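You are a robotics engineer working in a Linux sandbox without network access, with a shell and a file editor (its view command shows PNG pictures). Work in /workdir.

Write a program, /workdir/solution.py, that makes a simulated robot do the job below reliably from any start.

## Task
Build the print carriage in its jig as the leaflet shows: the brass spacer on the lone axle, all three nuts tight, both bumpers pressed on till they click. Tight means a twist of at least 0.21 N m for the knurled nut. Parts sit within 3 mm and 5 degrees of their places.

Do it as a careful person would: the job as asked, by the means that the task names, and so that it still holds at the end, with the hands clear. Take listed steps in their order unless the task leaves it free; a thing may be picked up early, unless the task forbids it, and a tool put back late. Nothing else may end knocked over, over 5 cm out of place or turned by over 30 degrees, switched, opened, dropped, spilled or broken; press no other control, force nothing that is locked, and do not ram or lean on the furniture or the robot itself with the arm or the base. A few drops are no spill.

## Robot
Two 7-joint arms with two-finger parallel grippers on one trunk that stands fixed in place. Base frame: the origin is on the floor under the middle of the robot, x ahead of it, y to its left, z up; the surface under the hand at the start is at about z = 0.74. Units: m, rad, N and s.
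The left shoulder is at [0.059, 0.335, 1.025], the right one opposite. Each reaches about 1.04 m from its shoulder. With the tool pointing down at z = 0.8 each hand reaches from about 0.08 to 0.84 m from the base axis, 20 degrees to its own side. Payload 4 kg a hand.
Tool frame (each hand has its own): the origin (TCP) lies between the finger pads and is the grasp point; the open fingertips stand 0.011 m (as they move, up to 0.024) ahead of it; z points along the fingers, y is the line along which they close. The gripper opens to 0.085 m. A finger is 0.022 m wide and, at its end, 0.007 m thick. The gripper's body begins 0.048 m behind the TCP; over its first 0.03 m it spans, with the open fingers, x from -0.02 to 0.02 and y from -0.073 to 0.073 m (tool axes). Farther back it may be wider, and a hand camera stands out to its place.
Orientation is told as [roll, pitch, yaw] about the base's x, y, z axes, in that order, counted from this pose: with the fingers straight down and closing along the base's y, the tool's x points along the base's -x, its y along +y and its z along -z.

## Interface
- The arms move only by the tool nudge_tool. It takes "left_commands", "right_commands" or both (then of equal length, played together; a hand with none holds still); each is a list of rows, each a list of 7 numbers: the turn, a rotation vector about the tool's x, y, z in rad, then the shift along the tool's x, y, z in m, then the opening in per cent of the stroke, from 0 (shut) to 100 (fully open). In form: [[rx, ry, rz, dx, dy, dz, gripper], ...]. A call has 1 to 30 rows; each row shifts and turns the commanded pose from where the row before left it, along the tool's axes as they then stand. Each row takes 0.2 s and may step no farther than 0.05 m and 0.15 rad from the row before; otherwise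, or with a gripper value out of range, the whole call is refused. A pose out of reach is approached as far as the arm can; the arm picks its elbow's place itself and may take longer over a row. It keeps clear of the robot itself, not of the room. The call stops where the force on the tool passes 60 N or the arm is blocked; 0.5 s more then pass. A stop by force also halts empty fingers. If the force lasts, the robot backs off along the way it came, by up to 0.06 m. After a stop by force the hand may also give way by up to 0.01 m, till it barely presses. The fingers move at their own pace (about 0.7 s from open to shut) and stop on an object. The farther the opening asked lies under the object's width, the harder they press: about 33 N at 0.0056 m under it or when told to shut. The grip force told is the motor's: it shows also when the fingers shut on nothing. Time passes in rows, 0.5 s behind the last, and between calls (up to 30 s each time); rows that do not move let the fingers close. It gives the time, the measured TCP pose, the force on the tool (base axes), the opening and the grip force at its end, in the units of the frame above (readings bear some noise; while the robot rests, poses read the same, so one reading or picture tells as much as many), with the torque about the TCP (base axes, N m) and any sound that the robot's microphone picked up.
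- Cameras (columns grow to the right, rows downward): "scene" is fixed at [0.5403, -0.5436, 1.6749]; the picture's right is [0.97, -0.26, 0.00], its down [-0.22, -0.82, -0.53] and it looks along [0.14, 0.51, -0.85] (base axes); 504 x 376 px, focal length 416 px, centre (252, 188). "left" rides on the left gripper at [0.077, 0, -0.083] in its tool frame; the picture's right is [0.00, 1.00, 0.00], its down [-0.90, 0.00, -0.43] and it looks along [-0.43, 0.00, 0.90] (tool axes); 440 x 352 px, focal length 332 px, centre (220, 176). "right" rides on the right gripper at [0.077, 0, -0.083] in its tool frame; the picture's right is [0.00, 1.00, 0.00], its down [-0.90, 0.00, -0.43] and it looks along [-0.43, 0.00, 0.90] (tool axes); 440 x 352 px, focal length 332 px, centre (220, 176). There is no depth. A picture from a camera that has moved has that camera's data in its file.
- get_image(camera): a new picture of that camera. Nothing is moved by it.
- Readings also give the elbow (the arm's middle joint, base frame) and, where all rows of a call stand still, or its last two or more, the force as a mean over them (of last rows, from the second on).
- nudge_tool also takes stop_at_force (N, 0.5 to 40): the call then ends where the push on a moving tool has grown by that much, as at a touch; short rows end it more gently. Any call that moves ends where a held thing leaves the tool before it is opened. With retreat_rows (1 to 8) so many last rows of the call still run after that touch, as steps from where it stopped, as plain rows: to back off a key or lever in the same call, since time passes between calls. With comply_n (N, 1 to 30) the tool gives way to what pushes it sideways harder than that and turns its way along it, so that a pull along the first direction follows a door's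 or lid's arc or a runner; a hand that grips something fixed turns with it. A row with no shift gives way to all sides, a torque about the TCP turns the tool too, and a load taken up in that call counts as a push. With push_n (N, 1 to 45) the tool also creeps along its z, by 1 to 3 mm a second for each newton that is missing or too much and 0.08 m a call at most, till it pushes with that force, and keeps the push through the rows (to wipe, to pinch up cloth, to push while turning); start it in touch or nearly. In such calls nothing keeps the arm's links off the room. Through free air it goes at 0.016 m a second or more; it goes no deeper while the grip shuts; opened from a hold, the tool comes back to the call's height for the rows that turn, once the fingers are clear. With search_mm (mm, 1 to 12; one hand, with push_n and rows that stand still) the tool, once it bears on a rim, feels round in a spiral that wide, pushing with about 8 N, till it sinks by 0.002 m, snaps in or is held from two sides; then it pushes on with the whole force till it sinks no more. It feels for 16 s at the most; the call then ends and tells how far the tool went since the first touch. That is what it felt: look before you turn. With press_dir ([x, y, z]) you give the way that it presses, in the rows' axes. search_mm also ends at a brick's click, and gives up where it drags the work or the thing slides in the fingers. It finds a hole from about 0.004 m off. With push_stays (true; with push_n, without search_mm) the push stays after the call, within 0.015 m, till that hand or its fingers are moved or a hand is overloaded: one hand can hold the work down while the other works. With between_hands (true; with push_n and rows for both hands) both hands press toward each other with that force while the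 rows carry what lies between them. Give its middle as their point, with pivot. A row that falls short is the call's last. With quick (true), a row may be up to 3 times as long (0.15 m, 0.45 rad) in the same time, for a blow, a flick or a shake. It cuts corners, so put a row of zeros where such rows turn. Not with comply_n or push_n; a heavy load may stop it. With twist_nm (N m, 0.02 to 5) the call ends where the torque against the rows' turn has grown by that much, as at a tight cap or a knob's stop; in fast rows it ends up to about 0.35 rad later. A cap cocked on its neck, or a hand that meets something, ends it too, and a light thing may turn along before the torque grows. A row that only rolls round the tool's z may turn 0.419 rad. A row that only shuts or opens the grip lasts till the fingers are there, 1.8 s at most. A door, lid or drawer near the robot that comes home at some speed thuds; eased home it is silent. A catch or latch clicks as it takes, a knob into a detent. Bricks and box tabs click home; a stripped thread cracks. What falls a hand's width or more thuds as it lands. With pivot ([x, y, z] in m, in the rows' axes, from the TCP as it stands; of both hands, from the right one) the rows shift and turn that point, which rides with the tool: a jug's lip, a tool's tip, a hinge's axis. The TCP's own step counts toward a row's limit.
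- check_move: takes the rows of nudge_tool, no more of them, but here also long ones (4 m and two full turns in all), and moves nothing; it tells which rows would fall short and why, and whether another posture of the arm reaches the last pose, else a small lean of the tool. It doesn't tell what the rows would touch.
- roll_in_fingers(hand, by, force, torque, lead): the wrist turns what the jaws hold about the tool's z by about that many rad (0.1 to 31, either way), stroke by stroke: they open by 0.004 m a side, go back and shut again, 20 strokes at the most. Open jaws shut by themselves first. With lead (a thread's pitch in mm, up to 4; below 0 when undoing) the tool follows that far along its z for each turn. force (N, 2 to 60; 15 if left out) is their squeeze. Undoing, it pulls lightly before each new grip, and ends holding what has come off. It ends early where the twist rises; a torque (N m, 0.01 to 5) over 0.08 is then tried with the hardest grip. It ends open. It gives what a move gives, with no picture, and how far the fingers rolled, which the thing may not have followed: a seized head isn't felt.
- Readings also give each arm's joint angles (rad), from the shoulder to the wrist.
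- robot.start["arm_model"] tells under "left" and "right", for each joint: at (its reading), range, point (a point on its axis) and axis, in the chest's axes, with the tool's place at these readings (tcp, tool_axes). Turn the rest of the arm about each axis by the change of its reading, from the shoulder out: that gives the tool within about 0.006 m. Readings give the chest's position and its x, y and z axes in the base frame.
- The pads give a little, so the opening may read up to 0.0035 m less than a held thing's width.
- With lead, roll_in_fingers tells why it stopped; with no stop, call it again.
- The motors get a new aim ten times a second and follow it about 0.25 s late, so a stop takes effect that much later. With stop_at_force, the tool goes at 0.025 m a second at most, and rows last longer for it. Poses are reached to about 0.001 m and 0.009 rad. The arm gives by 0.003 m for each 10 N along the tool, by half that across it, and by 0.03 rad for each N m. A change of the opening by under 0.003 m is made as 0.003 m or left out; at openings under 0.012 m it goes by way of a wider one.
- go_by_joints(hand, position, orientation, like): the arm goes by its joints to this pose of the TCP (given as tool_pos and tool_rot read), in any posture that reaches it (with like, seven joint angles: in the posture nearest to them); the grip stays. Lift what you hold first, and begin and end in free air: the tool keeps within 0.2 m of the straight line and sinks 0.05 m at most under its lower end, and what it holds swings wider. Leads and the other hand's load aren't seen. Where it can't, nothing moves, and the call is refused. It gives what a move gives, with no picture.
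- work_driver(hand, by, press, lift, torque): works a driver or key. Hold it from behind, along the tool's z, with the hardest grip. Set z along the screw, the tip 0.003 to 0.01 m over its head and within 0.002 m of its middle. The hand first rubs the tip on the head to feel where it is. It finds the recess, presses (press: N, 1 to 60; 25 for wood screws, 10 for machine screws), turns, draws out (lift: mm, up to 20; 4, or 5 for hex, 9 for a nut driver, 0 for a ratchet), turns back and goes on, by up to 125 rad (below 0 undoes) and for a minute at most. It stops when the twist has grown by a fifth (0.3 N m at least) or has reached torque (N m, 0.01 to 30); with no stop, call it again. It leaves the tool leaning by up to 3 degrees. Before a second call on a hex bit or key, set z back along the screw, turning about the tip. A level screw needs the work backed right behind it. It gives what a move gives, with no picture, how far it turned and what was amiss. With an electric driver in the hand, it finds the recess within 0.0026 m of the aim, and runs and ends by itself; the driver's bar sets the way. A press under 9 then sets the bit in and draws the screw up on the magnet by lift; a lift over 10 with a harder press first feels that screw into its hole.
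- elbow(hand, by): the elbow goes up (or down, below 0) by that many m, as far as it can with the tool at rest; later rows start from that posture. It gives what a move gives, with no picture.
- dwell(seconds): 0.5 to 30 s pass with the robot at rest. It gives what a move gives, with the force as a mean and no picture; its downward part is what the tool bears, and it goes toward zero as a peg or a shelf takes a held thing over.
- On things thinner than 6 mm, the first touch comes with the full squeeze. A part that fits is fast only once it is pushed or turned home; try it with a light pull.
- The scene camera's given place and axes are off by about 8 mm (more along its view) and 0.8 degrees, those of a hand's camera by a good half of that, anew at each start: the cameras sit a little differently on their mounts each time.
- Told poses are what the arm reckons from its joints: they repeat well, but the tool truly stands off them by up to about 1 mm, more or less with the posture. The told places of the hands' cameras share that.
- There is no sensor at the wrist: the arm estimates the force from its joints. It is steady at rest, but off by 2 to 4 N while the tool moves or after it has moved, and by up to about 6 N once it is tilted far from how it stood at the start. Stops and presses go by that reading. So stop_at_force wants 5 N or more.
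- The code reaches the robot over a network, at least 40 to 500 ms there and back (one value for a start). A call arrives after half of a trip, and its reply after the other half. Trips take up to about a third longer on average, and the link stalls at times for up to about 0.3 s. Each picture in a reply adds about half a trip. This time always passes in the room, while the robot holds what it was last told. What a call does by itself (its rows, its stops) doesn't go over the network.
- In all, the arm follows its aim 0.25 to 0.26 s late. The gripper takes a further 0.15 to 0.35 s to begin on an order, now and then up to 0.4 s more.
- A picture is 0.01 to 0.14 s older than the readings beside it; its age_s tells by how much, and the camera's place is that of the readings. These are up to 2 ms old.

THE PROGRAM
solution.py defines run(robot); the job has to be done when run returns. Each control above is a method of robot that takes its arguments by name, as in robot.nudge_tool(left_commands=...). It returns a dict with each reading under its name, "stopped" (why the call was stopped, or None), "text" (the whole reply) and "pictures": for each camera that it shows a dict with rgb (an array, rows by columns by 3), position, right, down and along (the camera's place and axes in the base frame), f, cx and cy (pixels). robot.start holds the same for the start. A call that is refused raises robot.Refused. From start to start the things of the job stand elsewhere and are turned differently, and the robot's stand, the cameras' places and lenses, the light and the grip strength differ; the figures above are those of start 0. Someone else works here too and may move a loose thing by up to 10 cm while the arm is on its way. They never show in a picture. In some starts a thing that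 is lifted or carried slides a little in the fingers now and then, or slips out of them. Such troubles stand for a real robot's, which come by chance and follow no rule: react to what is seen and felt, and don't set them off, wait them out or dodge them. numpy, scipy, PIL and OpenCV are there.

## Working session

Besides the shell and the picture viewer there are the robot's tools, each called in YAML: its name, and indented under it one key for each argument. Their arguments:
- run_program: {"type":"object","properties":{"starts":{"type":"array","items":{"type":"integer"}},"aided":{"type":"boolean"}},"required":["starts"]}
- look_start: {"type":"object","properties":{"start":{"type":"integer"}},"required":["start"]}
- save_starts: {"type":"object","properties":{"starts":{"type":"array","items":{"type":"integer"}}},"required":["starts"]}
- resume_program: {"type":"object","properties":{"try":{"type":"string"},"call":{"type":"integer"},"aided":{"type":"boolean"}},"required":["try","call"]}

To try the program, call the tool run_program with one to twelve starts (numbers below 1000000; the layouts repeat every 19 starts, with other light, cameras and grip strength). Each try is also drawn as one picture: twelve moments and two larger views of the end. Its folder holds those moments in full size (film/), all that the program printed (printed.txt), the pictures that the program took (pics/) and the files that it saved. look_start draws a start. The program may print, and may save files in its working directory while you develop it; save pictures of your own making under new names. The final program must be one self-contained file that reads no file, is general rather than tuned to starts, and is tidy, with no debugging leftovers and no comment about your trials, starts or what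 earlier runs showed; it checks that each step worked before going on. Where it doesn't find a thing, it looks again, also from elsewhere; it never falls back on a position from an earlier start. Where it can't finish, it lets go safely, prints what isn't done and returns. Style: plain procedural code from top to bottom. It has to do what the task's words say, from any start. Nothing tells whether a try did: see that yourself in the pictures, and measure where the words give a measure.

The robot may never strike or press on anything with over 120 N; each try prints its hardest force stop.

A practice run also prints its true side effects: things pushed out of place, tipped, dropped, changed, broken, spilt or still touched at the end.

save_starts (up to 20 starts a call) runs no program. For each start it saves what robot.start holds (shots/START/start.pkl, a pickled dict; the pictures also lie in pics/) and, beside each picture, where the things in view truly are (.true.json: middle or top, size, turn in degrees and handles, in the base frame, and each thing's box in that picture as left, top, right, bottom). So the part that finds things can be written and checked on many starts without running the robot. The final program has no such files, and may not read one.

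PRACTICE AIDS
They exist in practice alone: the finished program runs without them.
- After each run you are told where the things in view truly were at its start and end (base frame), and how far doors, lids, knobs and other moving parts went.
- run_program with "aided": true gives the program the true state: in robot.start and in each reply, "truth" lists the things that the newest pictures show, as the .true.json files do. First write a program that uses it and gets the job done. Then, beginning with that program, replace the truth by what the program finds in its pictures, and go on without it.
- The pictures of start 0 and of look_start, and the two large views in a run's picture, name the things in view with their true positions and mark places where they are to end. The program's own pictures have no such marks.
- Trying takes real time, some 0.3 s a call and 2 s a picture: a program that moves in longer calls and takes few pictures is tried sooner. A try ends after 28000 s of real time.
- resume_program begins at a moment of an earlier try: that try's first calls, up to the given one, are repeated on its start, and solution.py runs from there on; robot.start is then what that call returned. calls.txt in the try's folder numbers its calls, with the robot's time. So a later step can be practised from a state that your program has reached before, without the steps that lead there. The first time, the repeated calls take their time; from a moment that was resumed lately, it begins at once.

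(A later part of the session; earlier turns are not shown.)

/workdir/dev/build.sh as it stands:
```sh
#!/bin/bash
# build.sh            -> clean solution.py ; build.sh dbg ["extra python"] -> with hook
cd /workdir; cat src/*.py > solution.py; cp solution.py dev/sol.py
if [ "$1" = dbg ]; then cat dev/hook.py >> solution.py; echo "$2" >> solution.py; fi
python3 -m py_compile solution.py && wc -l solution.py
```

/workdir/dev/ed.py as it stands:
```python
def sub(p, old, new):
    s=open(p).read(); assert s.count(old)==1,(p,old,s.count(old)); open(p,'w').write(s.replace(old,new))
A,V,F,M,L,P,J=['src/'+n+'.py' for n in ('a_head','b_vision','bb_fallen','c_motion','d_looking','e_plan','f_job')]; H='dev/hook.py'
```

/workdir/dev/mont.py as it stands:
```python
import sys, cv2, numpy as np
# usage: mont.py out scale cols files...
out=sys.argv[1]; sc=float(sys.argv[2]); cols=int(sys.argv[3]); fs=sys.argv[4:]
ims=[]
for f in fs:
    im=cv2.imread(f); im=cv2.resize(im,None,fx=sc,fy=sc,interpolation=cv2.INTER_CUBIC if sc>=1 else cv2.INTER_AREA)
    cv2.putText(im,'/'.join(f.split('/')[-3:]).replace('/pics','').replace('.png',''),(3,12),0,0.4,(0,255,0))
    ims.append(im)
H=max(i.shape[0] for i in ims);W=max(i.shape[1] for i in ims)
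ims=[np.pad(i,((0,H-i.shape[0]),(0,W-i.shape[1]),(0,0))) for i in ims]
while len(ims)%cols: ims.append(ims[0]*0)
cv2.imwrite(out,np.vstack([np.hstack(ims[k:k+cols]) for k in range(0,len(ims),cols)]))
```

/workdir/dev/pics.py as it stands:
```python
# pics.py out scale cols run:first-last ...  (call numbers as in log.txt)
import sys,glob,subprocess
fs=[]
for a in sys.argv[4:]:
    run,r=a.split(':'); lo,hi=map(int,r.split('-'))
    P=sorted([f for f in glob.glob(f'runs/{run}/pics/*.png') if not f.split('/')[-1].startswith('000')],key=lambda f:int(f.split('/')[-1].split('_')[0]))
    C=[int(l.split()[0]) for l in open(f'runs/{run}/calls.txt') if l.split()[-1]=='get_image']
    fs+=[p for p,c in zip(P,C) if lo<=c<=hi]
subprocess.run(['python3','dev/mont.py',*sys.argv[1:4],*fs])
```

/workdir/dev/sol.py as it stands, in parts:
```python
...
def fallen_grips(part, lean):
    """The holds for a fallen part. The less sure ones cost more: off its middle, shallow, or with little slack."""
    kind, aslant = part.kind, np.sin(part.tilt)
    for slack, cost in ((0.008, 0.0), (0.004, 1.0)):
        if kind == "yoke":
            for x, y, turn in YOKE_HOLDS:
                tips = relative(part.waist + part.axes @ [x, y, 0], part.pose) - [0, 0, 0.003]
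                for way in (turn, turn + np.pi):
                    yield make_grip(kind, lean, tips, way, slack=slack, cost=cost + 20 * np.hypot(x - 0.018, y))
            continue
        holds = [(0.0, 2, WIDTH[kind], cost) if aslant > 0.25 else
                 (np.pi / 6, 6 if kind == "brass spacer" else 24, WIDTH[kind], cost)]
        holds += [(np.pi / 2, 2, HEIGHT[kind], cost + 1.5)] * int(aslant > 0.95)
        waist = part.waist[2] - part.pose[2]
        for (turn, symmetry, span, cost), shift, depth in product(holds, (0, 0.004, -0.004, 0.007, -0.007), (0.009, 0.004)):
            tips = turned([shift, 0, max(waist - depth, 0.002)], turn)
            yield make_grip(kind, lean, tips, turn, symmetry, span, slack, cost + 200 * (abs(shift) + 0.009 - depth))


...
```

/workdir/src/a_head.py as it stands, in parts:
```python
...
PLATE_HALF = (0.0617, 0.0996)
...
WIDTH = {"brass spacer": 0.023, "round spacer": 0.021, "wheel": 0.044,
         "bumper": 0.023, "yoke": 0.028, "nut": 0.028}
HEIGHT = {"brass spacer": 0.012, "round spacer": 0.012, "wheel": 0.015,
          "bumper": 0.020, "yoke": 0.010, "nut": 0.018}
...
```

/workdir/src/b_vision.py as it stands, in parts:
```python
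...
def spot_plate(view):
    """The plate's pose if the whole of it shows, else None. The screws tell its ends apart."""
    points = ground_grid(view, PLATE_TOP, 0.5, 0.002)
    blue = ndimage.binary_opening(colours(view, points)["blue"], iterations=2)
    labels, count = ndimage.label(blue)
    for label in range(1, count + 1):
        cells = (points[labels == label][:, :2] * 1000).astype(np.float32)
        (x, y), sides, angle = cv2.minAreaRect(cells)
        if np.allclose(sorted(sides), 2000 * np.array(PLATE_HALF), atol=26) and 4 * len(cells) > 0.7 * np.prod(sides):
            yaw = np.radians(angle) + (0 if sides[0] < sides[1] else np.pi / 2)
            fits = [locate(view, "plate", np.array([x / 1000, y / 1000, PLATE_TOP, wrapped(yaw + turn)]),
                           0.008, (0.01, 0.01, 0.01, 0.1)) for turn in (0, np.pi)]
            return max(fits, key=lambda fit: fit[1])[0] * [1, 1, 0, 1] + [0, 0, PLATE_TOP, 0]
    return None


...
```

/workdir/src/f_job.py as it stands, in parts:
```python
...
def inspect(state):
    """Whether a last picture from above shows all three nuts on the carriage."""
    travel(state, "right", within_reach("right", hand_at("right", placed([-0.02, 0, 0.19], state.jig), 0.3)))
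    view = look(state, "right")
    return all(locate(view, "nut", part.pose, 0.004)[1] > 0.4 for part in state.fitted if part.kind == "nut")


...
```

```bash
cd /workdir; ls runs | tail -1; cut -c1-290 runs/$(ls runs | tail -1)/log.txt | grep -v "nudge l 2[0-9] " | sed -E 's/\{[^}]*\}//'
```

```text
023_start106
 935.9 #1     . nudge l 1  [0.6735, 0.1382, 0.8419] [0.004, -0.003, 0.0] F [-0.3, 0.7, 0.2] w 0.0403
 952.4 #3     . roll_ l 0  [0.6748, 0.1386, 0.8412] [0.002, 0.002, 0.351] F [0.0, 0.5, 0.9] w 0.0419 [0.421, 0.3, 1.2391] [-0.04, -0.08, 0.0] fingers rolled: 3.491 strokes: 2
 953.2 #4     . nudge l 1  [0.6748, 0.1386, 0.8411] [0.002, 0.002, 0.351] F [0.0, 0.4, 1.0] w 0.0419
 969.1 #6     . roll_ l 0  [0.675, 0.1387, 0.8406] [0.0, -0.003, 0.346] F [-0.2, 0.8, 1.4] w 0.0412 [0.42, 0.3008, 1.2411] [-0.18, 0.03, -0.09] fingers rolled: 3.491 strokes: 2
 969.9 #7     . nudge l 1  [0.675, 0.1387, 0.8406] [0.0, -0.003, 0.346] F [-0.2, 0.8, 1.4] w 0.0412
 985.6 #9     . roll_ l 0  [0.6751, 0.1387, 0.8397] [0.0, -0.007, 0.348] F [0.1, 0.4, -0.4] w 0.0416 [0.42, 0.3012, 1.2411] [-0.14, 0.15, 0.21] fingers rolled: 3.491 strokes: 2
 986.5 #10    . nudge l 1  [0.6752, 0.1387, 0.8398] [0.0, -0.007, 0.348] F [0.1, 0.5, -0.4] w 0.0416
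 987.5 #11    . nudge l 2  [0.6728, 0.1378, 0.8399] [0.012, -0.003, 0.347] F [0.7, -0.1, -0.3] w 0.0416
1000.2 #12    . roll_ l 0  [0.6749, 0.1389, 0.8408] [-0.002, 0.007, -2.44] F [-0.7, 0.1, 0.2] w 0.0416 [0.3861, 0.2049, 1.2591] [-0.07, -0.04, 0.16] fingers rolled: -3.491 strokes: 2
1001.0 #13    . nudge l 1  [0.6749, 0.1389, 0.8408] [-0.002, 0.007, -2.44] F [-0.6, 0.1, 0.2] w 0.0416
1019.4 #15    . roll_ l 0  [0.6747, 0.1385, 0.8409] [-0.002, 0.003, -2.433] F [0.2, 0.8, 0.4] w 0.0412 [0.3868, 0.2052, 1.2591] [-0.16, -0.06, -0.24] fingers rolled: -3.491 strokes: 2
1020.2 #16    . nudge l 1  [0.6747, 0.1385, 0.8409] [-0.002, 0.003, -2.433] F [0.3, 0.8, 0.5] w 0.0412
1038.6 #18    . roll_ l 0  [0.6746, 0.1387, 0.8419] [0.0, 0.005, -2.433] F [-0.1, 1.6, 0.1] w 0.0419 [0.386, 0.205, 1.2601] [-0.27, -0.1, 0.09] fingers rolled: -3.491 strokes: 2
1039.4 #19    . nudge l 1  [0.6746, 0.1386, 0.842] [0.0, 0.005, -2.433] F [-0.1, 1.6, 0.1] w 0.0419
1055.5 #21    . roll_ l 0  [0.6742, 0.1381, 0.8475] [-0.002, 0.007, -2.436] F [-0.5, 1.5, -0.7] w 0.0275 [0.3841, 0.2049, 1.2621] [-0.32, -0.14, -0.03] fingers rolled: -3.491 strokes: 2 stopped: it has come off its thread and is still held
1056.2 #22    . nudge l 1  [0.6741, 0.1382, 0.8473] [-0.002, 0.007, -2.436] F [-0.6, 1.5, -0.7] w 0.0275
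1056.2 #22  PRINT the nut does not run down its thread
1057.7 #23    . nudge l 4  [0.6743, 0.1387, 0.8783] [0.0, 0.007, -2.436] F [0.5, 0.7, -0.1] w 0.0275
1057.7 #23  PRINT 0.0275
```

```bash
cd /workdir; python3 - <<'E'
import sys; sys.path.insert(0,'dev')
from ed import *
sub(V,"2000 * np.array(PLATE_HALF), atol=26)","2000 * np.array(PLATE_HALF) + 12, atol=22)")
sub(P,'''    for slack, cost in ((0.008, 0.0), (0.004, 1.0)):''','''    for slack, tight in ((0.008, 0.0), (0.004, 1.0)):''')
sub(P,"slack=slack, cost=cost + 20 *","slack=slack, cost=tight + 20 *")
sub(P,'''        holds = [(0.0, 2, WIDTH[kind], cost) if aslant > 0.25 else
                 (np.pi / 6, 6 if kind == "brass spacer" else 24, WIDTH[kind], cost)]
        holds += [(np.pi / 2, 2, HEIGHT[kind], cost + 1.5)] * int(aslant > 0.95)
''','''        holds = [(0.0, 2, WIDTH[kind], tight) if aslant > 0.25 else
                 (np.pi / 6, 6 if kind == "brass spacer" else 24, WIDTH[kind], tight)]
        holds += [(np.pi / 2, 2, HEIGHT[kind], tight + 1.5)] * int(aslant > 0.95)
''')
E
dev/build.sh dbg "$(cat dev/x_slip.py)"
```

```text
1636 solution.py
```

run_program:
  starts: [57,58,59,60,61,62,63,64]
  aided: true

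```text
start 57: the program ran to its end; ended at 2782 s after 1240 calls; force stops 0; side effects: none; picture: runs/024_start57/film.png
truly, at the start (base frame, m): round wheel spacer middle [0.598, 0.277, 0.746], turned -155.0 degrees; guide wheel middle [0.748, 0.269, 0.747], turned 178.0 degrees; round wheel spacer middle [0.483, 0.271, 0.746], turned -159.0 degrees; guide wheel middle [0.475, 0.174, 0.747], turned -142.0 degrees; hex wheel spacer middle [0.624, 0.396, 0.746], turned -141.0 degrees; guide wheel middle [0.739, 0.147, 0.747], turned 34.0 degrees; wheel yoke middle [0.615, -0.295, 0.745], turned 50.0 degrees; knurled nut middle [0.766, -0.017, 0.749], turned 80.0 degrees; knurled nut middle [0.533, 0.017, 0.749], turned -54.0 degrees; knurled nut middle [0.876, -0.289, 0.749], turned 56.0 degrees; end bumper middle [0.456, -0.119, 0.75], turned -20.0 degrees; end bumper middle [0.506, -0.061, 0.75], turned -159.0 degrees; carriage plate middle [0.64, -0.02, 0.783], turned -90.0 degrees
truly, at the end (base frame, m): guide wheel middle [0.604, -0.02, 0.783], turned 149.0 degrees; guide wheel middle [0.674, 0.038, 0.783], turned 179.0 degrees; guide wheel middle [0.674, -0.078, 0.783], turned 21.0 degrees; wheel yoke middle [0.638, -0.02, 0.8], turned -90.0 degrees; knurled nut middle [0.674, -0.078, 0.821], turned 88.0 degrees; knurled nut middle [0.674, 0.038, 0.821], turned 85.0 degrees; knurled nut middle [0.604, -0.02, 0.821], turned -155.0 degrees; end bumper middle [0.604, -0.098, 0.774], turned 131.0 degrees; end bumper middle [0.604, 0.058, 0.774], turned -13.0 degrees; carriage plate middle [0.64, -0.02, 0.783], turned -90.0 degrees; leaflet middle [0.961, 0.029, 0.873], turned -80.0 degrees
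121 LOST brass spacer at [-34, 28, 113] -> [([12, 69, 12], 90)]
270 LOST round spacer at [32, 57, 111] -> [([20, 65, 10], 90)]
281 the round spacer is not seen on its seat.
371 LOST round spacer at [34, 58, 108] -> [([25, 90, 6], 0), ([-121, 95, -13], 90)]
383 the round spacer is not seen on its seat.
487 the round spacer is no longer where it was seen.
626 LOST wheel at [34, 58, 106] -> [([57, 143, -12], 169)]
637 the wheel is not seen on its seat.
682 LOST wheel at [35, 57, 111] -> [([35, 92, 7], 0)]
693 the wheel is not seen on its seat.
936 LOST bumper at [-36, -78, 74] -> [([-98, -60, -13], 90)]
1043 LOST bumper at [-46, 56, 86] -> [([-172, -18, -12], 90)]
1189 the bumper is no longer where it was seen.
1426 LOST yoke at [4, 0, 113] -> [([-5, -6, 56], 0)]
1433 the yoke is not seen on its seat.
1552 LOST nut at [32, 57, 118] -> [([34, 57, 57], 0)]
2375 LOST nut at [34, -58, 116] -> [([0, -57, 9], 180), ([34, 57, 57], 0)]
2781 The carriage is built.

start 58: the program ran to its end; ended at 1835 s after 953 calls; force stops 0; side effects: none; picture: runs/024_start58/film.png
truly, at the start (base frame, m): round wheel spacer middle [0.505, 0.421, 0.746], turned 8.0 degrees; guide wheel middle [0.519, 0.28, 0.747], turned 102.0 degrees; round wheel spacer middle [0.588, 0.335, 0.746], turned -96.0 degrees; guide wheel middle [0.422, 0.098, 0.747], turned -135.0 degrees; hex wheel spacer middle [0.448, 0.284, 0.746], turned -48.0 degrees; guide wheel middle [0.726, 0.135, 0.747], turned 175.0 degrees; wheel yoke middle [0.775, -0.21, 0.745], turned 108.0 degrees; knurled nut middle [0.467, -0.061, 0.749], turned -41.0 degrees; knurled nut middle [0.415, -0.2, 0.749], turned 38.0 degrees; knurled nut middle [0.717, -0.038, 0.749], turned -78.0 degrees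; end bumper middle [0.723, 0.034, 0.75], turned 166.0 degrees; end bumper middle [0.448, -0.368, 0.75], turned -86.0 degrees; carriage plate middle [0.59, 0.08, 0.783], turned -90.0 degrees
truly, at the end (base frame, m): guide wheel middle [0.624, 0.138, 0.783], turned 64.0 degrees; guide wheel middle [0.554, 0.08, 0.783], turned -51.0 degrees; guide wheel middle [0.624, 0.022, 0.783], turned 169.0 degrees; wheel yoke middle [0.589, 0.081, 0.8], turned -90.0 degrees; knurled nut middle [0.624, 0.138, 0.821], turned 105.0 degrees; knurled nut middle [0.624, 0.022, 0.821], turned -123.0 degrees; knurled nut middle [0.554, 0.08, 0.821], turned 176.0 degrees; end bumper middle [0.554, 0.158, 0.774], turned 165.0 degrees; end bumper middle [0.554, 0.002, 0.774], turned -26.0 degrees; carriage plate middle [0.59, 0.08, 0.783], turned -90.0 degrees; leaflet middle [0.928, 0.132, 0.873], turned -73.0 degrees
109 LOST brass spacer at [-36, 1, 113] -> [([-54, 42, 6], 0)]
120 the brass spacer is not seen on its seat.
218 the round spacer is not between the fingers.
254 LOST round spacer at [34, 59, 112] -> [([25, 93, 6], 180)]
264 the round spacer is not seen on its seat.
340 LOST round spacer at [34, -56, 112] -> [([34, -58, 6], 180)]
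357 the round spacer is no longer where it was seen.
378 the round spacer is no longer where it was seen.
398 the round spacer is no longer where it was seen.
418 the round spacer is no longer where it was seen.
439 the round spacer is no longer where it was seen.
459 the round spacer is no longer where it was seen.
540 LOST wheel at [35, 59, 111] -> [([36, 58, 19], 0)]
573 LOST wheel at [36, -6, 101] -> [([39, 10, 7], 0)]
684 LOST wheel at [-36, 2, 87] -> [([-113, 15, -17], 180)]
814 LOST bumper at [-37, -77, 76] -> [([-17, -157, -12], 90)]
1023 LOST bumper at [-36, -78, 76] -> [([-36, -78, 15], 9)]
1204 LOST yoke at [2, 1, 115] -> [([-4, 0, 56], 0)]
1249 LOST yoke at [24, 120, 90] -> [([-37, 38, 5], 0)]
1364 LOST nut at [-36, 0, 116] -> [([-35, 1, 57], 0)]
1529 LOST nut at [-36, 2, 116] -> []
1579 LOST nut at [-130, -19, 47] -> [([-126, 7, -10], 90)]
1834 The carriage is built.

start 59: the program ran to its end; ended at 1676 s after 937 calls; force stops 0; side effects: none; picture: runs/024_start59/film.png
truly, at the start (base frame, m): round wheel spacer middle [0.293, 0.2, 0.746], turned -144.0 degrees; guide wheel middle [0.618, 0.315, 0.747], turned 17.0 degrees; round wheel spacer middle [0.403, 0.347, 0.746], turned -66.0 degrees; guide wheel middle [0.32, 0.068, 0.747], turned -80.0 degrees; hex wheel spacer middle [0.369, 0.297, 0.746], turned 107.0 degrees; guide wheel middle [0.461, 0.253, 0.747], turned 140.0 degrees; wheel yoke middle [0.61, -0.16, 0.745], turned 75.0 degrees; knurled nut middle [0.64, -0.019, 0.749], turned 102.0 degrees; knurled nut middle [0.307, -0.01, 0.749], turned -16.0 degrees; knurled nut middle [0.343, -0.184, 0.749], turned -27.0 degrees; end bumper middle [0.407, -0.28, 0.75], turned -56.0 degrees; end bumper middle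 [0.375, -0.132, 0.75], turned 0.0 degrees; carriage plate middle [0.49, 0.08, 0.783], turned -90.0 degrees
truly, at the end (base frame, m): guide wheel middle [0.524, 0.138, 0.783], turned -41.0 degrees; guide wheel middle [0.455, 0.08, 0.783], turned -139.0 degrees; wheel yoke middle [0.488, 0.079, 0.8], turned -90.0 degrees; knurled nut middle [0.524, 0.138, 0.821], turned -35.0 degrees; knurled nut middle [0.465, -0.032, 0.762], turned 12.0 degrees; end bumper middle [0.454, 0.002, 0.774], turned -16.0 degrees; carriage plate middle [0.49, 0.08, 0.783], turned -90.0 degrees; leaflet middle [0.837, 0.057, 0.873], turned -86.0 degrees
96 LOST brass spacer at [-36, -1, 113] -> [([-20, 13, 6], 0)]
106 the brass spacer is not seen on its seat.
209 LOST round spacer at [35, 58, 113] -> [([13, 90, 6], 0)]
218 the round spacer is not seen on its seat.
283 LOST round spacer at [34, 58, 113] -> [([34, 58, 6], 0)]
353 LOST wheel at [35, -28, 111] -> [([37, 29, 14], 18)]
420 LOST wheel at [35, 58, 112] -> [([34, 59, 19], 0)]
518 LOST bumper at [-36, -78, 77] -> [([7, -207, -12], 90)]
647 LOST bumper at [-41, -106, 76] -> [([-52, -159, -13], 90)]
842 LOST yoke at [5, -23, 112] -> [([4, -41, 46], 17)]
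948 LOST nut at [-40, 0, 113] -> [([-14, -69, 14], 90)]
1014 the nut is no longer where it was seen.
1094 LOST nut at [-1, -97, 103] -> [([-28, -112, -1], 125)]
1605 the left hand fell short of its goal.
1607 the left hand fell short of its goal.
1676 Giving up: the left hand fell short of its goal.
1676 Not done: nuts

start 60: the program ran to its end; ended at 1235 s after 731 calls; force stops 0; side effects: none; picture: runs/024_start60/film.png
truly, at the start (base frame, m): round wheel spacer middle [0.697, 0.044, 0.746], turned -98.0 degrees; guide wheel middle [0.41, 0.172, 0.747], turned 115.0 degrees; round wheel spacer middle [0.643, 0.21, 0.746], turned -23.0 degrees; guide wheel middle [0.534, 0.31, 0.747], turned 26.0 degrees; hex wheel spacer middle [0.494, 0.236, 0.746], turned -177.0 degrees; guide wheel middle [0.696, 0.126, 0.747], turned 125.0 degrees; wheel yoke middle [0.67, -0.362, 0.745], turned 94.0 degrees; knurled nut middle [0.439, -0.096, 0.749], turned 110.0 degrees; knurled nut middle [0.474, -0.234, 0.749], turned -61.0 degrees; knurled nut middle [0.52, -0.377, 0.749], turned -70.0 degrees; end bumper middle [0.54, -0.191, 0.75], turned -102.0 degrees; end bumper middle [0.736, -0.045, 0.75], turned -88.0 degrees; carriage plate middle [0.59, -0.02, 0.783], turned -90.0 degrees
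truly, at the end (base frame, m): guide wheel middle [0.624, -0.078, 0.783], turned -70.0 degrees; round wheel spacer middle [0.624, -0.078, 0.77], turned -33.0 degrees; guide wheel middle [0.554, -0.02, 0.783], turned -2.0 degrees; guide wheel middle [0.624, 0.037, 0.783], turned 164.0 degrees; wheel yoke middle [0.588, -0.02, 0.8], turned -90.0 degrees; knurled nut middle [0.554, -0.02, 0.821], turned -110.0 degrees; knurled nut middle [0.624, 0.038, 0.821], turned -41.0 degrees; knurled nut middle [0.624, -0.078, 0.821], turned 48.0 degrees; end bumper middle [0.554, 0.058, 0.774], turned 30.0 degrees; end bumper middle [0.554, -0.098, 0.774], turned -93.0 degrees; carriage plate middle [0.59, -0.02, 0.783], turned -90.0 degrees; leaflet middle [0.921, -0.022, 0.873], turned -100.0 degrees
95 LOST brass spacer at [-47, 47, 97] -> [([-103, 89, -18], 180)]
164 LOST round spacer at [31, 57, 110] -> [([35, 83, 6], 0)]
173 the round spacer is not seen on its seat.
239 LOST round spacer at [34, 58, 113] -> [([34, 58, 6], 0)]
317 LOST wheel at [-37, -1, 112] -> [([-37, 0, 19], 0)]
344 LOST wheel at [35, 87, 111] -> [([63, 168, -17], 0)]
450 LOST bumper at [-35, 57, 89] -> [([-28, 34, 11], 90)]
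502 the bumper is no longer where it was seen.
581 LOST bumper at [-36, 78, 76] -> [([-36, 77, 11], 0)]
738 LOST yoke at [4, 0, 113] -> [([2, -22, 39], 28)]
743 the yoke is not seen on its seat.
794 the yoke is no longer where it was seen.
852 LOST nut at [15, -109, 101] -> [([-4, -146, -12], 165)]
933 LOST nut at [34, -58, 116] -> [([-3, -73, 14], 90), ([-12, -212, -15], 180)]
1044 the nut is no longer where it was seen.
1235 The carriage is built.

start 61: the program ran to its end; ended at 1568 s after 794 calls; force stops 0; side effects: none; picture: runs/024_start61/film.png
truly, at the start (base frame, m): round wheel spacer middle [0.696, 0.181, 0.746], turned -76.0 degrees; guide wheel middle [0.65, 0.302, 0.747], turned 7.0 degrees; round wheel spacer middle [0.421, 0.053, 0.746], turned 140.0 degrees; guide wheel middle [0.633, 0.175, 0.747], turned 74.0 degrees; hex wheel spacer middle [0.503, 0.246, 0.746], turned 62.0 degrees; guide wheel middle [0.522, 0.16, 0.747], turned 157.0 degrees; wheel yoke middle [0.686, -0.295, 0.745], turned 38.0 degrees; knurled nut middle [0.743, -0.035, 0.749], turned 121.0 degrees; knurled nut middle [0.404, -0.428, 0.749], turned -19.0 degrees; knurled nut middle [0.545, -0.439, 0.749], turned 19.0 degrees; end bumper middle [0.431, -0.038, 0.75], turned -92.0 degrees; end bumper middle [0.763, -0.101, 0.75], turned -90.0 degrees; carriage plate middle [0.59, -0.02, 0.783], turned -90.0 degrees
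truly, at the end (base frame, m): guide wheel middle [0.555, -0.02, 0.783], turned -42.0 degrees; round wheel spacer middle [0.625, 0.038, 0.77], turned 80.0 degrees; guide wheel middle [0.622, 0.127, 0.751], turned 76.0 degrees; guide wheel middle [0.625, -0.078, 0.783], turned 77.0 degrees; wheel yoke middle [0.686, -0.295, 0.745], turned 38.0 degrees; knurled nut middle [0.743, -0.035, 0.749], turned 121.0 degrees; knurled nut middle [0.404, -0.428, 0.749], turned -19.0 degrees; end bumper middle [0.431, -0.038, 0.75], turned -92.0 degrees; end bumper middle [0.763, -0.101, 0.75], turned -90.0 degrees; carriage plate middle [0.59, -0.02, 0.783], turned -90.0 degrees; leaflet middle [0.954, 0.004, 0.873], turned -96.0 degrees
120 LOST brass spacer at [-36, 0, 113] -> [([-50, 26, 12], 90)]
132 the brass spacer is not seen on its seat.
282 LOST round spacer at [35, 59, 112] -> [([28, 131, -12], 180)]
294 the round spacer is not seen on its seat.
384 LOST round spacer at [23, -4, 96] -> [([11, 35, 6], 180)]
560 LOST wheel at [36, 86, 112] -> [([32, 148, -13], 10)]
606 LOST wheel at [35, -28, 111] -> [([34, 28, 22], 90)]
790 the wheel is not between the fingers.
821 the wheel is not between the fingers.
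851 the wheel is not between the fingers.
884 the wheel is not between the fingers.
914 the wheel is not between the fingers.
944 the wheel is not between the fingers.
974 the wheel is not between the fingers.
1005 the wheel is not between the fingers.
1568 Not done: wheels, bumpers, yoke, nuts

start 62: the program ran to its end; ended at 1133 s after 612 calls; force stops 0; side effects: none; picture: runs/024_start62/film.png
truly, at the start (base frame, m): round wheel spacer middle [0.281, -0.103, 0.746], turned -55.0 degrees; guide wheel middle [0.638, 0.178, 0.747], turned 7.0 degrees; round wheel spacer middle [0.565, 0.224, 0.746], turned -15.0 degrees; guide wheel middle [0.43, 0.234, 0.747], turned -157.0 degrees; hex wheel spacer middle [0.317, 0.129, 0.746], turned 161.0 degrees; guide wheel middle [0.379, 0.412, 0.747], turned -76.0 degrees; wheel yoke middle [0.356, -0.305, 0.745], turned 14.0 degrees; knurled nut middle [0.638, -0.029, 0.749], turned -104.0 degrees; knurled nut middle [0.327, 0.01, 0.749], turned -50.0 degrees; knurled nut middle [0.381, -0.129, 0.749], turned -135.0 degrees; end bumper middle [0.329, -0.05, 0.75], turned -64.0 degrees; end bumper middle [0.654, -0.082, 0.75], turned -165.0 degrees; carriage plate middle [0.49, 0.03, 0.783], turned -90.0 degrees; leaflet middle [0.787, -0.041, 0.873], turned -92.0 degrees
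truly, at the end (base frame, m): guide wheel middle [0.521, 0.179, 0.751], turned 31.0 degrees; guide wheel middle [0.524, 0.087, 0.783], turned 64.0 degrees; hex wheel spacer middle [0.454, 0.03, 0.77], turned 42.0 degrees; guide wheel middle [0.525, -0.028, 0.783], turned 116.0 degrees; wheel yoke middle [0.356, -0.305, 0.745], turned 14.0 degrees; knurled nut middle [0.638, -0.029, 0.749], turned -104.0 degrees; knurled nut middle [0.327, 0.01, 0.749], turned -50.0 degrees; knurled nut middle [0.381, -0.129, 0.749], turned -135.0 degrees; end bumper middle [0.329, -0.05, 0.75], turned -64.0 degrees; end bumper middle [0.654, -0.082, 0.75], turned -165.0 degrees; carriage plate middle [0.49, 0.03, 0.783], turned -90.0 degrees; leaflet middle [0.787, -0.041, 0.873], turned -92.0 degrees
104 the brass spacer is not between the fingers.
152 LOST brass spacer at [-35, 0, 113] -> [([-36, 0, 6], 0)]
187 LOST round spacer at [35, 58, 113] -> [([34, 58, 6], 0)]
228 LOST round spacer at [35, -58, 113] -> [([34, -58, 6], 0)]
263 LOST wheel at [35, 58, 111] -> [([31, 149, -13], 10)]
274 the wheel is not seen on its seat.
317 LOST wheel at [13, 106, 101] -> [([-21, 172, -17], 0)]
442 the wheel is not between the fingers.
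474 the wheel is not between the fingers.
501 the wheel is not between the fingers.
527 the wheel is not between the fingers.
554 the wheel is not between the fingers.
580 the wheel is not between the fingers.
606 the wheel is not between the fingers.
632 the wheel is not between the fingers.
1133 Not done: wheels, bumpers, yoke, nuts

start 63: the program ran to its end; ended at 1256 s after 720 calls; force stops 0; side effects: none; picture: runs/024_start63/film.png
truly, at the start (base frame, m): round wheel spacer middle [0.39, -0.01, 0.746], turned 37.0 degrees; guide wheel middle [0.581, 0.334, 0.747], turned 163.0 degrees; round wheel spacer middle [0.408, 0.226, 0.746], turned 104.0 degrees; guide wheel middle [0.364, 0.359, 0.747], turned -174.0 degrees; hex wheel spacer middle [0.304, 0.058, 0.746], turned -100.0 degrees; guide wheel middle [0.547, 0.243, 0.747], turned -4.0 degrees; wheel yoke middle [0.469, -0.396, 0.745], turned 156.0 degrees; knurled nut middle [0.32, -0.003, 0.749], turned 103.0 degrees; knurled nut middle [0.345, -0.088, 0.749], turned -144.0 degrees; knurled nut middle [0.393, -0.212, 0.749], turned -166.0 degrees; end bumper middle [0.643, -0.371, 0.75], turned 169.0 degrees; end bumper middle [0.295, -0.152, 0.75], turned 138.0 degrees; carriage plate middle [0.49, -0.02, 0.783], turned -90.0 degrees; leaflet middle [0.829, 0.057, 0.873], turned -101.0 degrees
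truly, at the end (base frame, m): guide wheel middle [0.524, 0.038, 0.783], turned -93.0 degrees; guide wheel middle [0.454, -0.019, 0.783], turned 149.0 degrees; guide wheel middle [0.524, -0.078, 0.783], turned 60.0 degrees; wheel yoke middle [0.488, -0.019, 0.8], turned -90.0 degrees; knurled nut middle [0.524, 0.038, 0.821], turned 178.0 degrees; knurled nut middle [0.524, -0.078, 0.821], turned -35.0 degrees; knurled nut middle [0.454, -0.02, 0.821], turned -30.0 degrees; end bumper middle [0.454, 0.058, 0.774], turned -148.0 degrees; end bumper middle [0.454, -0.098, 0.774], turned -47.0 degrees; carriage plate middle [0.49, -0.02, 0.783], turned -90.0 degrees; leaflet middle [0.829, 0.057, 0.873], turned -101.0 degrees
100 LOST brass spacer at [-50, 8, 112] -> [([-90, 5, -12], 90)]
110 the brass spacer is not seen on its seat.
239 LOST round spacer at [34, 58, 114] -> [([-144, 8, -18], 0), ([51, 141, -14], 90)]
248 the round spacer is not seen on its seat.
330 the round spacer is no longer where it was seen.
408 LOST round spacer at [34, 57, 113] -> [([-144, 8, -18], 0), ([34, 57, 6], 0)]
424 the round spacer is no longer where it was seen.
490 LOST wheel at [36, 58, 109] -> [([3, 160, -17], 180)]
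498 the wheel is not seen on its seat.
534 LOST wheel at [36, -5, 100] -> [([46, 6, 7], 180)]
708 LOST bumper at [-33, -78, 75] -> [([-33, -80, 16], 20)]
771 LOST bumper at [-47, 56, 87] -> [([-119, 20, -12], 90)]
954 LOST yoke at [3, 0, 112] -> [([-1, -1, 36], 0)]
982 LOST nut at [-4, -97, 102] -> [([-38, -131, -9], 0)]
1054 LOST nut at [8, -105, 104] -> [([-15, -149, -15], 0)]
1256 The carriage is built.

start 64: the program ran to its end; ended at 1317 s after 834 calls; force stops 0; side effects: none; picture: runs/024_start64/film.png
truly, at the start (base frame, m): round wheel spacer middle [0.602, 0.258, 0.746], turned 132.0 degrees; guide wheel middle [0.404, -0.213, 0.747], turned 169.0 degrees; round wheel spacer middle [0.374, 0.113, 0.746], turned 136.0 degrees; guide wheel middle [0.406, 0.011, 0.747], turned 2.0 degrees; hex wheel spacer middle [0.416, 0.171, 0.746], turned 19.0 degrees; guide wheel middle [0.544, 0.159, 0.747], turned -153.0 degrees; wheel yoke middle [0.483, -0.4, 0.745], turned -134.0 degrees; knurled nut middle [0.38, -0.086, 0.749], turned -49.0 degrees; knurled nut middle [0.504, -0.276, 0.749], turned 29.0 degrees; knurled nut middle [0.741, -0.241, 0.749], turned -143.0 degrees; end bumper middle [0.339, -0.225, 0.75], turned 137.0 degrees; end bumper middle [0.322, -0.343, 0.75], turned 81.0 degrees; carriage plate middle [0.54, -0.07, 0.783], turned -90.0 degrees; leaflet middle [0.858, 0.058, 0.873], turned -71.0 degrees
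truly, at the end (base frame, m): guide wheel middle [0.574, -0.128, 0.783], turned 152.0 degrees; guide wheel middle [0.504, -0.07, 0.783], turned -2.0 degrees; guide wheel middle [0.574, -0.012, 0.783], turned -178.0 degrees; wheel yoke middle [0.538, -0.069, 0.8], turned -90.0 degrees; knurled nut middle [0.574, -0.012, 0.821], turned 99.0 degrees; knurled nut middle [0.504, -0.07, 0.821], turned -88.0 degrees; knurled nut middle [0.574, -0.128, 0.821], turned -4.0 degrees; end bumper middle [0.504, 0.008, 0.774], turned 7.0 degrees; end bumper middle [0.504, -0.148, 0.774], turned -105.0 degrees; carriage plate middle [0.54, -0.07, 0.783], turned -90.0 degrees; leaflet middle [0.858, 0.058, 0.873], turned -71.0 degrees
89 LOST brass spacer at [-35, -1, 112] -> [([-51, 44, 6], 0)]
97 the brass spacer is not seen on its seat.
196 LOST round spacer at [38, -58, 112] -> [([36, -58, 6], 0)]
222 LOST round spacer at [35, 57, 113] -> [([8, 74, 6], 0)]
230 the round spacer is not seen on its seat.
292 LOST round spacer at [33, 56, 90] -> [([9, 79, 6], 0)]
300 the round spacer is not seen on its seat.
404 LOST wheel at [35, -58, 112] -> [([10, -73, 14], 17)]
410 the wheel is not seen on its seat.
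439 the right hand was stopped on its way: stopped in row 6 (right hand): the held thing left the tool; the comman
440 LOST wheel at [41, -200, 37] -> [([70, -175, -17], 0)]
474 LOST wheel at [35, -59, 111] -> [([34, -76, 22], 90)]
481 the wheel is not seen on its seat.
529 the wheel is no longer where it was seen.
686 the bumper is no longer where it was seen.
715 LOST bumper at [-52, 49, 95] -> [([-96, 54, -12], 90)]
798 LOST bumper at [-36, 78, 76] -> [([-52, 58, 10], 0)]
949 LOST yoke at [4, 0, 112] -> [([-7, -23, 43], 15)]
1045 LOST nut at [33, -58, 116] -> [([22, -88, 14], 90)]
1119 LOST nut at [-19, -47, 103] -> [([-6, -157, -15], 180)]
1317 The carriage is built.
```

```bash
cd /workdir
L(){ grep -v "  \. " runs/024_start$1/log.txt | awk -v a=$2 -v b=$3 '$1>a && $1<b' | cut -c1-${4:-200}; }; echo 58; L 58 335 400; echo 59; L 59 1090 1200 | head -30; awk '$1>1590 && $1<1612' runs/024_start59/log.txt | cut -c1-170
```

```text
58
 340.5 #195 PRINT LOST round spacer at [34, -56, 112] -> [([34, -58, 6], 180)]
 345.5 #199 locate round spacer d(mm) [-0.3, -0.1, 0.0, -0.1] 0.67
 345.5 #199 SEEN_SEATED  left round spacer (0.034,-0.058,0) -> True [0.1s]
 352.1 #202 PLAN_MOVE  round spacer ((0.034,0.058,0)) -> {cost=0.2985 part={kind=round spacer pose=[0.4137, 0.4514, 0.74, 0.0313] trust=0.7313 tilt=None} hand=left grip={kind=round spacer lean=0 offse
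 356.9 #205 PRINT Trying again: the round spacer is no longer where it was seen.
 366.7 #211 STRAYS   round spacer -> () [0.1s]
 372.8 #215 SEARCH  round spacer 1 -> None [0.5s]
 372.8 #215 PLAN_MOVE  round spacer ((0.034,0.058,0)) -> {cost=0.2936 part={kind=round spacer pose=[0.4134, 0.4516, 0.74, -0.0006] trust=0.8507 tilt=None} hand=left grip={kind=round spacer lean=0 offs
 377.5 #218 PRINT Trying again: the round spacer is no longer where it was seen.
 386.9 #224 STRAYS   round spacer -> () [0.1s]
 393.1 #228 SEARCH  round spacer 1 -> None [0.5s]
 393.1 #228 PLAN_MOVE  round spacer ((0.034,0.058,0)) -> {cost=0.2936 part={kind=round spacer pose=[0.4133, 0.4517, 0.74, -0.0001] trust=0.8507 tilt=None} hand=left grip={kind=round spacer lean=0 offs
 397.9 #231 PRINT Trying again: the round spacer is no longer where it was seen.
59
1092.0 #648 Trying again: the right hand was stopped on its way: injected slip.
1093.6 #651 PRINT LOST nut at [-1, -97, 103] -> [([-28, -112, -1], 125)]
1103.0 #656 STRAYS   nut -> ([0.4597, -0.0331, 0.752]) [0.2s]
1119.0 #667   fit 13 [ 0.457  -0.0308  0.759 ] tilt 89 trust -0.03 [('knurled nut', [0.462, -0.032, 0.763], 15.0, 125)]
1119.0 #667 EXAMINE  right nut [0.4597, -0.0331, 0.752] -> None [1.5s]
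1127.5 #670 STRAYS   nut -> ([0.4642, -0.033, 0.752],[0.8142, 0.3, 0.752]) [0.2s]
1142.9 #681   fit 14 [ 0.4565 -0.031   0.759 ] tilt 86 trust -0.06 [('knurled nut', [0.462, -0.032, 0.763], 15.0, 125)]
1142.9 #681 EXAMINE  right nut [0.4642, -0.033, 0.752] -> None [1.6s]
1162.5 #688   fit 15 [0.8182 0.3    0.749 ] tilt 0 trust 0.00 []
1162.5 #688 EXAMINE  right nut [0.8142, 0.3, 0.752] -> None [1.7s]
1170.6 #690 STRAYS   nut -> ([0.4647, -0.0313, 0.752],[0.4469, 0.1726, 0.789]) [0.2s]
1180.1 #696   fit 16 [0.3648 0.2847 0.8734] tilt 48 trust -0.00 []
1180.1 #696 EXAMINE  right nut [0.4469, 0.1726, 0.789] -> None [1.4s]
1183.3 #698 STRAYS   nut -> ([0.4749, -0.0104, 0.789],[0.2624, 0.0306, 0.752]) [0.2s]
1195.8 #704   fit 17 [ 0.4557 -0.0327  0.7591] tilt 91 trust 0.07 [('knurled nut', [0.462, -0.032, 0.763], 15.0, 125)]
1195.8 #704 EXAMINE  right nut [0.4749, -0.0104, 0.789] -> None [1.5s]
1599.2 #855   . roll_ l 0 {'by': 4, 'torque': 0.38} [0.5247, 0.1382, 0.8411] [0.005, -0.002, -0.838] F [-0.3, -0.3, 1.6] w 0.0413 [0.3771, 0.374, 1.298] [-0.01, 0.03, -0.
1600.4 #856   . nudge l 1  [0.5247, 0.1382, 0.8411] [0.005, -0.002, -0.838] F [-0.4, -0.2, 1.7] w 0.053
1601.8 #857   . nudge l 4  [0.5246, 0.1381, 0.8663] [0.0, 0.0, -0.839] F [-0.9, -1.7, 1.7] w 0.053
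1603.8 #858   . nudge l 30  [0.525, 0.1385, 0.8683] [0.004, -0.004, -1.293] F [-1.1, -1.1, 1.9] w 0.085
1604.6 #859   . nudge l 10  [0.5252, 0.1386, 0.8678] [0.002, -0.004, -1.302] F [0.2, -1.8, 2.6] w 0.085
1604.6 #859 PRINT Trying again: the left hand fell short of its goal.
1605.5 #860   . nudge l 1  [0.5253, 0.1386, 0.8679] [0.004, -0.002, -1.302] F [0.2, -1.7, 2.7] w 0.085
1606.5 #861   . nudge l 2  [0.5253, 0.1387, 0.8679] [0.004, -0.002, -1.302] F [0.0, -1.7, 2.8] w 0.085
1607.4 #862   . nudge l 30  [0.5253, 0.1387, 0.8679] [0.004, -0.002, -1.302] F [0.1, -1.7, 2.9] w 0.085
1607.4 #862 PRINT Trying again: the left hand fell short of its goal.
1608.2 #863   . nudge l 1  [0.5253, 0.1387, 0.8679] [0.004, -0.002, -1.302] F [0.0, -1.6, 2.8] w 0.085
1609.3 #864   . nudge l 2  [0.5253, 0.1386, 0.8679] [0.004, -0.002, -1.302] F [0.0, -1.8, 2.6] w 0.085
1610.1 #865   . nudge l 30  [0.5253, 0.1386, 0.8679] [0.004, -0.002, -1.302] F [0.1, -1.7, 2.7] w 0.085
1610.1 #865 PRINT Trying again: the left hand fell short of its goal.
1611.0 #866   . nudge l 1  [0.5253, 0.1386, 0.8679] [0.004, -0.002, -1.302] F [0.1, -1.7, 2.7] w 0.085
```

```bash
cd /workdir; L(){ grep -v "  \. " runs/024_start$1/log.txt | awk -v a=$2 -v b=$3 '$1>a && $1<b' | cut -c1-${4:-200}; }; echo 57; L 57 1550 2380 170 | grep "fit \|PRINT\|SEARCH\|RESCUE" | head -30; echo 58; L 58 1360 1585 170 | grep "fit \|PRINT\|SEARCH\|RESCUE"; echo 61; L 61 755 825 170
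```

```text
57
1552.4 #758 PRINT LOST nut at [32, 57, 118] -> [([34, 57, 57], 0)]
1574.1 #769   fit 12 [0.6754 0.0384 0.8227] tilt 90 trust 0.19 [('guide wheel', [0.674, 0.038, 0.783], 179.0, 0), ('knurled nut', [0.674, 0.038, 0.821], -40.0, 0)]
1590.5 #775   fit 13 [0.6753 0.0385 0.8215] tilt 90 trust 0.14 [('guide wheel', [0.674, 0.038, 0.783], 179.0, 0), ('knurled nut', [0.674, 0.038, 0.821], -40.0, 0)]
1610.0 #783   fit 14 [0.6753 0.0388 0.8219] tilt 90 trust 0.13 [('guide wheel', [0.674, 0.038, 0.783], 179.0, 0), ('knurled nut', [0.674, 0.038, 0.821], -40.0, 0)]
1633.8 #794   fit 15 [0.5539 0.0967 0.8046] tilt 90 trust 0.00 []
1659.6 #806   fit 16 [ 0.8513 -0.1697  0.749 ] tilt 0 trust 0.00 []
1684.8 #818   fit 17 [ 0.9903 -0.1907  0.749 ] tilt 0 trust 0.00 []
1710.7 #830   fit 18 [ 1.0493 -0.2347  0.749 ] tilt 0 trust 0.00 []
1741.7 #841   fit 19 [0.6716 0.0358 0.8234] tilt 90 trust 0.19 [('guide wheel', [0.674, 0.038, 0.783], 179.0, 0), ('knurled nut', [0.674, 0.038, 0.821], -40.0, 0)]
1760.5 #849   fit 20 [0.6648 0.5086 0.846 ] tilt 90 trust 0.01 []
1776.5 #855   fit 21 [0.6679 0.6349 0.7514] tilt 59 trust -0.15 []
1792.5 #861   fit 22 [0.6438 0.635  0.7515] tilt 59 trust -0.15 []
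1810.1 #867   fit 23 [0.7201 0.6344 0.7516] tilt 60 trust -0.14 []
1826.3 #873   fit 24 [0.5355 0.6354 0.7521] tilt 66 trust -0.17 []
1842.5 #879   fit 25 [0.4325 0.6122 0.819 ] tilt 69 trust 0.38 []
1858.9 #885   fit 26 [0.3871 0.6144 0.7787] tilt 81 trust 0.38 []
1878.7 #893   fit 27 [0.6486 0.6349 0.7515] tilt 60 trust -0.17 []
1896.1 #899   fit 28 [0.7235 0.6353 0.7514] tilt 59 trust -0.12 []
1912.3 #905   fit 29 [0.5898 0.6351 0.7516] tilt 61 trust -0.19 []
1931.2 #911   fit 30 [0.7165 0.6308 0.7512] tilt 57 trust -0.03 []
1947.7 #917   fit 31 [0.5673 0.6354 0.7514] tilt 59 trust -0.16 []
1966.6 #923   fit 32 [0.8389 0.6259 0.7613] tilt 90 trust 0.02 []
1986.5 #929   fit 33 [0.9603 0.5978 0.749 ] tilt 0 trust 0.00 []
2006.1 #935   fit 34 [0.865  0.6298 0.7541] tilt 90 trust 0.04 []
2026.0 #941   fit 35 [0.9403 0.6248 0.749 ] tilt 0 trust 0.00 []
2045.8 #947   fit 36 [0.9653 0.6258 0.749 ] tilt 0 trust 0.00 []
2062.1 #953   fit 37 [0.7029 0.694  0.8224] tilt 48 trust -0.00 []
2078.8 #959   fit 38 [0.9503 0.7788 0.749 ] tilt 0 trust 0.00 []
2103.6 #967   fit 39 [1.1365 0.3293 0.749 ] tilt 0 trust 0.00 []
2125.3 #975   fit 40 [0.672  0.0363 0.8242] tilt 85 trust 0.19 [('guide wheel', [0.674, 0.038, 0.783], 179.0, 0), ('knurled nut', [0.674, 0.038, 0.821], -40.0, 0)]
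58
1363.8 #753 PRINT LOST nut at [-36, 0, 116] -> [([-35, 1, 57], 0)]
1384.4 #764   fit 11 [0.5565 0.0802 0.8231] tilt 90 trust 0.23 [('guide wheel', [0.554, 0.08, 0.783], -51.0, 180), ('knurled nut', [0.554, 0.08, 0.821], -69.0, 0)]
1426.0 #779 RESCUE  {kind=nut pose=[0.5526, 0.0809, 0.8092, 2.9792] trust=0.2337 tilt=1.57 waist=[0.5526, 0.0809, 0.8231] axes=arr} -> None [0.2s]
1432.5 #783 SEARCH  nut 3 -> None [2.5s]
1438.5 #786 PRINT Trying again: the nut is no longer where it was seen.
1459.9 #798   fit 12 [0.4318 0.1048 0.7534] tilt 90 trust 0.45 [('knurled nut', [0.432, 0.105, 0.754], -6.0, 90)]
1497.4 #814 RESCUE  {kind=nut pose=[0.4323, 0.1088, 0.74, 1.4443] trust=0.4494 tilt=1.57 waist=[0.4323, 0.1088, 0.7534] axes=arr} -> None [0.2s]
1504.6 #818 SEARCH  nut 3 -> None [2.4s]
1528.9 #832 PRINT LOST nut at [-36, 2, 116] -> []
1556.8 #848   fit 13 [0.4771 0.07   0.7508] tilt 48 trust 0.54 []
1577.4 #856 PRINT Trying again: the left hand was stopped on its way: stopped in row 4 (left hand): the held thing left the tool; the commanded pose is now the measured o
1579.4 #859 PRINT LOST nut at [-130, -19, 47] -> [([-126, 7, -10], 90)]
61
 757.2 #371 BRING_OVER  left [0.6248, -0.0779, 0.8003, 0.0, -0.0, 6.0216] 0.039 -> None [0.0s]
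 771.9 #378 locate wheel d(mm) [0.3, -0.3, 0.0, -0.2] 0.88
 771.9 #378 SEEN_SEATED  left wheel (0.034,-0.058,0.012) -> True [0.1s]
 779.5 #381 PLAN_MOVE  wheel ((0.034,0.058,0.012)) -> {cost=4.022 part={kind=wheel pose=[0.6237, 0.1295, 0.74, -0.2168] trust=0.6513 tilt=None} hand=left grip={kind=wheel
 787.1 #385 CONFIRM -> {kind=wheel pose=[0.6222, 0.1311, 0.74, -0.2626] trust=0.4967 tilt=None} [0.4s]
 790.0 #387 locate wheel d(mm) [0.2, -1.1, 0.0, -1.5] 0.32
 790.0 #387 PRINT Trying again: the wheel is not between the fingers.
 802.4 #393 STRAYS   wheel -> () [0.1s]
 810.4 #397 SEARCH  wheel 1 -> None [0.5s]
 810.4 #397 PLAN_MOVE  wheel ((0.034,0.058,0.012)) -> {cost=2.115 part={kind=wheel pose=[0.624, 0.1287, 0.74, -0.0035] trust=0.6954 tilt=None} hand=left grip={kind=wheel 
 818.7 #401 CONFIRM -> {kind=wheel pose=[0.6221, 0.1309, 0.74, -0.2132] trust=0.5497 tilt=None} [0.4s]
 821.4 #403 locate wheel d(mm) [-0.2, -1.3, 0.0, 1.6] 0.34
 821.4 #403 PRINT Trying again: the wheel is not between the fingers.
```

```bash
cd /workdir; export OMP_NUM_THREADS=1; python3 dev/pics.py /tmp/m2.png 1 3 024_start58:204-232; python3 dev/t_fp.py runs/024_start59/fallen_1{3,4,7}.pkl runs/024_start57/fallen_1{2,3}.pkl; awk '$1>195 && $1<262' runs/024_start58/log.txt | grep -v "  \. " | cut -c1-200
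```

```text
024:59:13   nut    [-33, -111, -5] tilt 89 trust -0.03 [([-5, 1, -4], 125)]
024:59:14   nut    [-35, -112, -5] tilt 86 trust -0.04 [([-7, 0, -4], 125)]
024:59:17   nut    [-34, -113, -5] tilt 91 trust 0.08 [([-6, -1, -4], 125)]
024:57:12   nut    [36, 58, 59] tilt 90 trust 0.19 [([1, 0, 2], 0)]
024:57:13   nut    [36, 58, 58] tilt 90 trust 0.14 [([1, 1, 1], 0)]
 205.6 #114 locate brass spacer d(mm) [-0.4, -0.7, -0.0, -104.2] 0.58
 205.6 #114 SEEN_SEATED  left brass spacer (-0.036,0,0) -> True [0.0s]
 211.7 #117 STEP round spacer [('rou', 0.504, 0.422), ('yok', 0.773, -0.211), ('nut', 0.415, -0.201), ('bum', 0.449, -0.369), ('nut', 0.467, -0.062), ('whe', 0.518, 0.28), ('rou', 0.586, 0.336), ('bum
 211.7 #117 PLAN_MOVE  round spacer ((0.034,0.058,0),(0.034,-0.058,0)) -> {cost=0.02276 part={kind=round spacer pose=[0.5036, 0.4218, 0.74, -0.0001] trust=0.9403 tilt=None} hand=left grip={kind=round 
 215.0 #120 CONFIRM -> {kind=round spacer pose=[0.504, 0.4217, 0.74, 0.0042] trust=0.8358 tilt=None} [0.4s]
 217.5 #122 locate round spacer d(mm) [4.0, -5.0, 0.0, 0.0] 0.00
 217.5 #122 PRINT Trying again: the round spacer is not between the fingers.
 226.2 #128 STRAYS   round spacer -> () [0.1s]
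 232.3 #132 SEARCH  round spacer 2 -> None [0.6s]
 232.3 #132 PLAN_MOVE  round spacer ((0.034,0.058,0),(0.034,-0.058,0)) -> {cost=0.02823 part={kind=round spacer pose=[0.5866, 0.3356, 0.74, 0.0318] trust=1 tilt=None} hand=left grip={kind=round spacer
 236.3 #135 CONFIRM -> {kind=round spacer pose=[0.5865, 0.3358, 0.74, 0.0321] trust=0.8824 tilt=None} [0.4s]
 239.3 #137 locate round spacer d(mm) [-0.2, -0.5, 0.0, 0.3] 0.87
 253.5 #146 PRINT LOST round spacer at [34, 59, 112] -> [([25, 93, 6], 180)]
 258.4 #150 locate round spacer d(mm) [3.7, 0.2, -0.0, 710.7] 0.15
```

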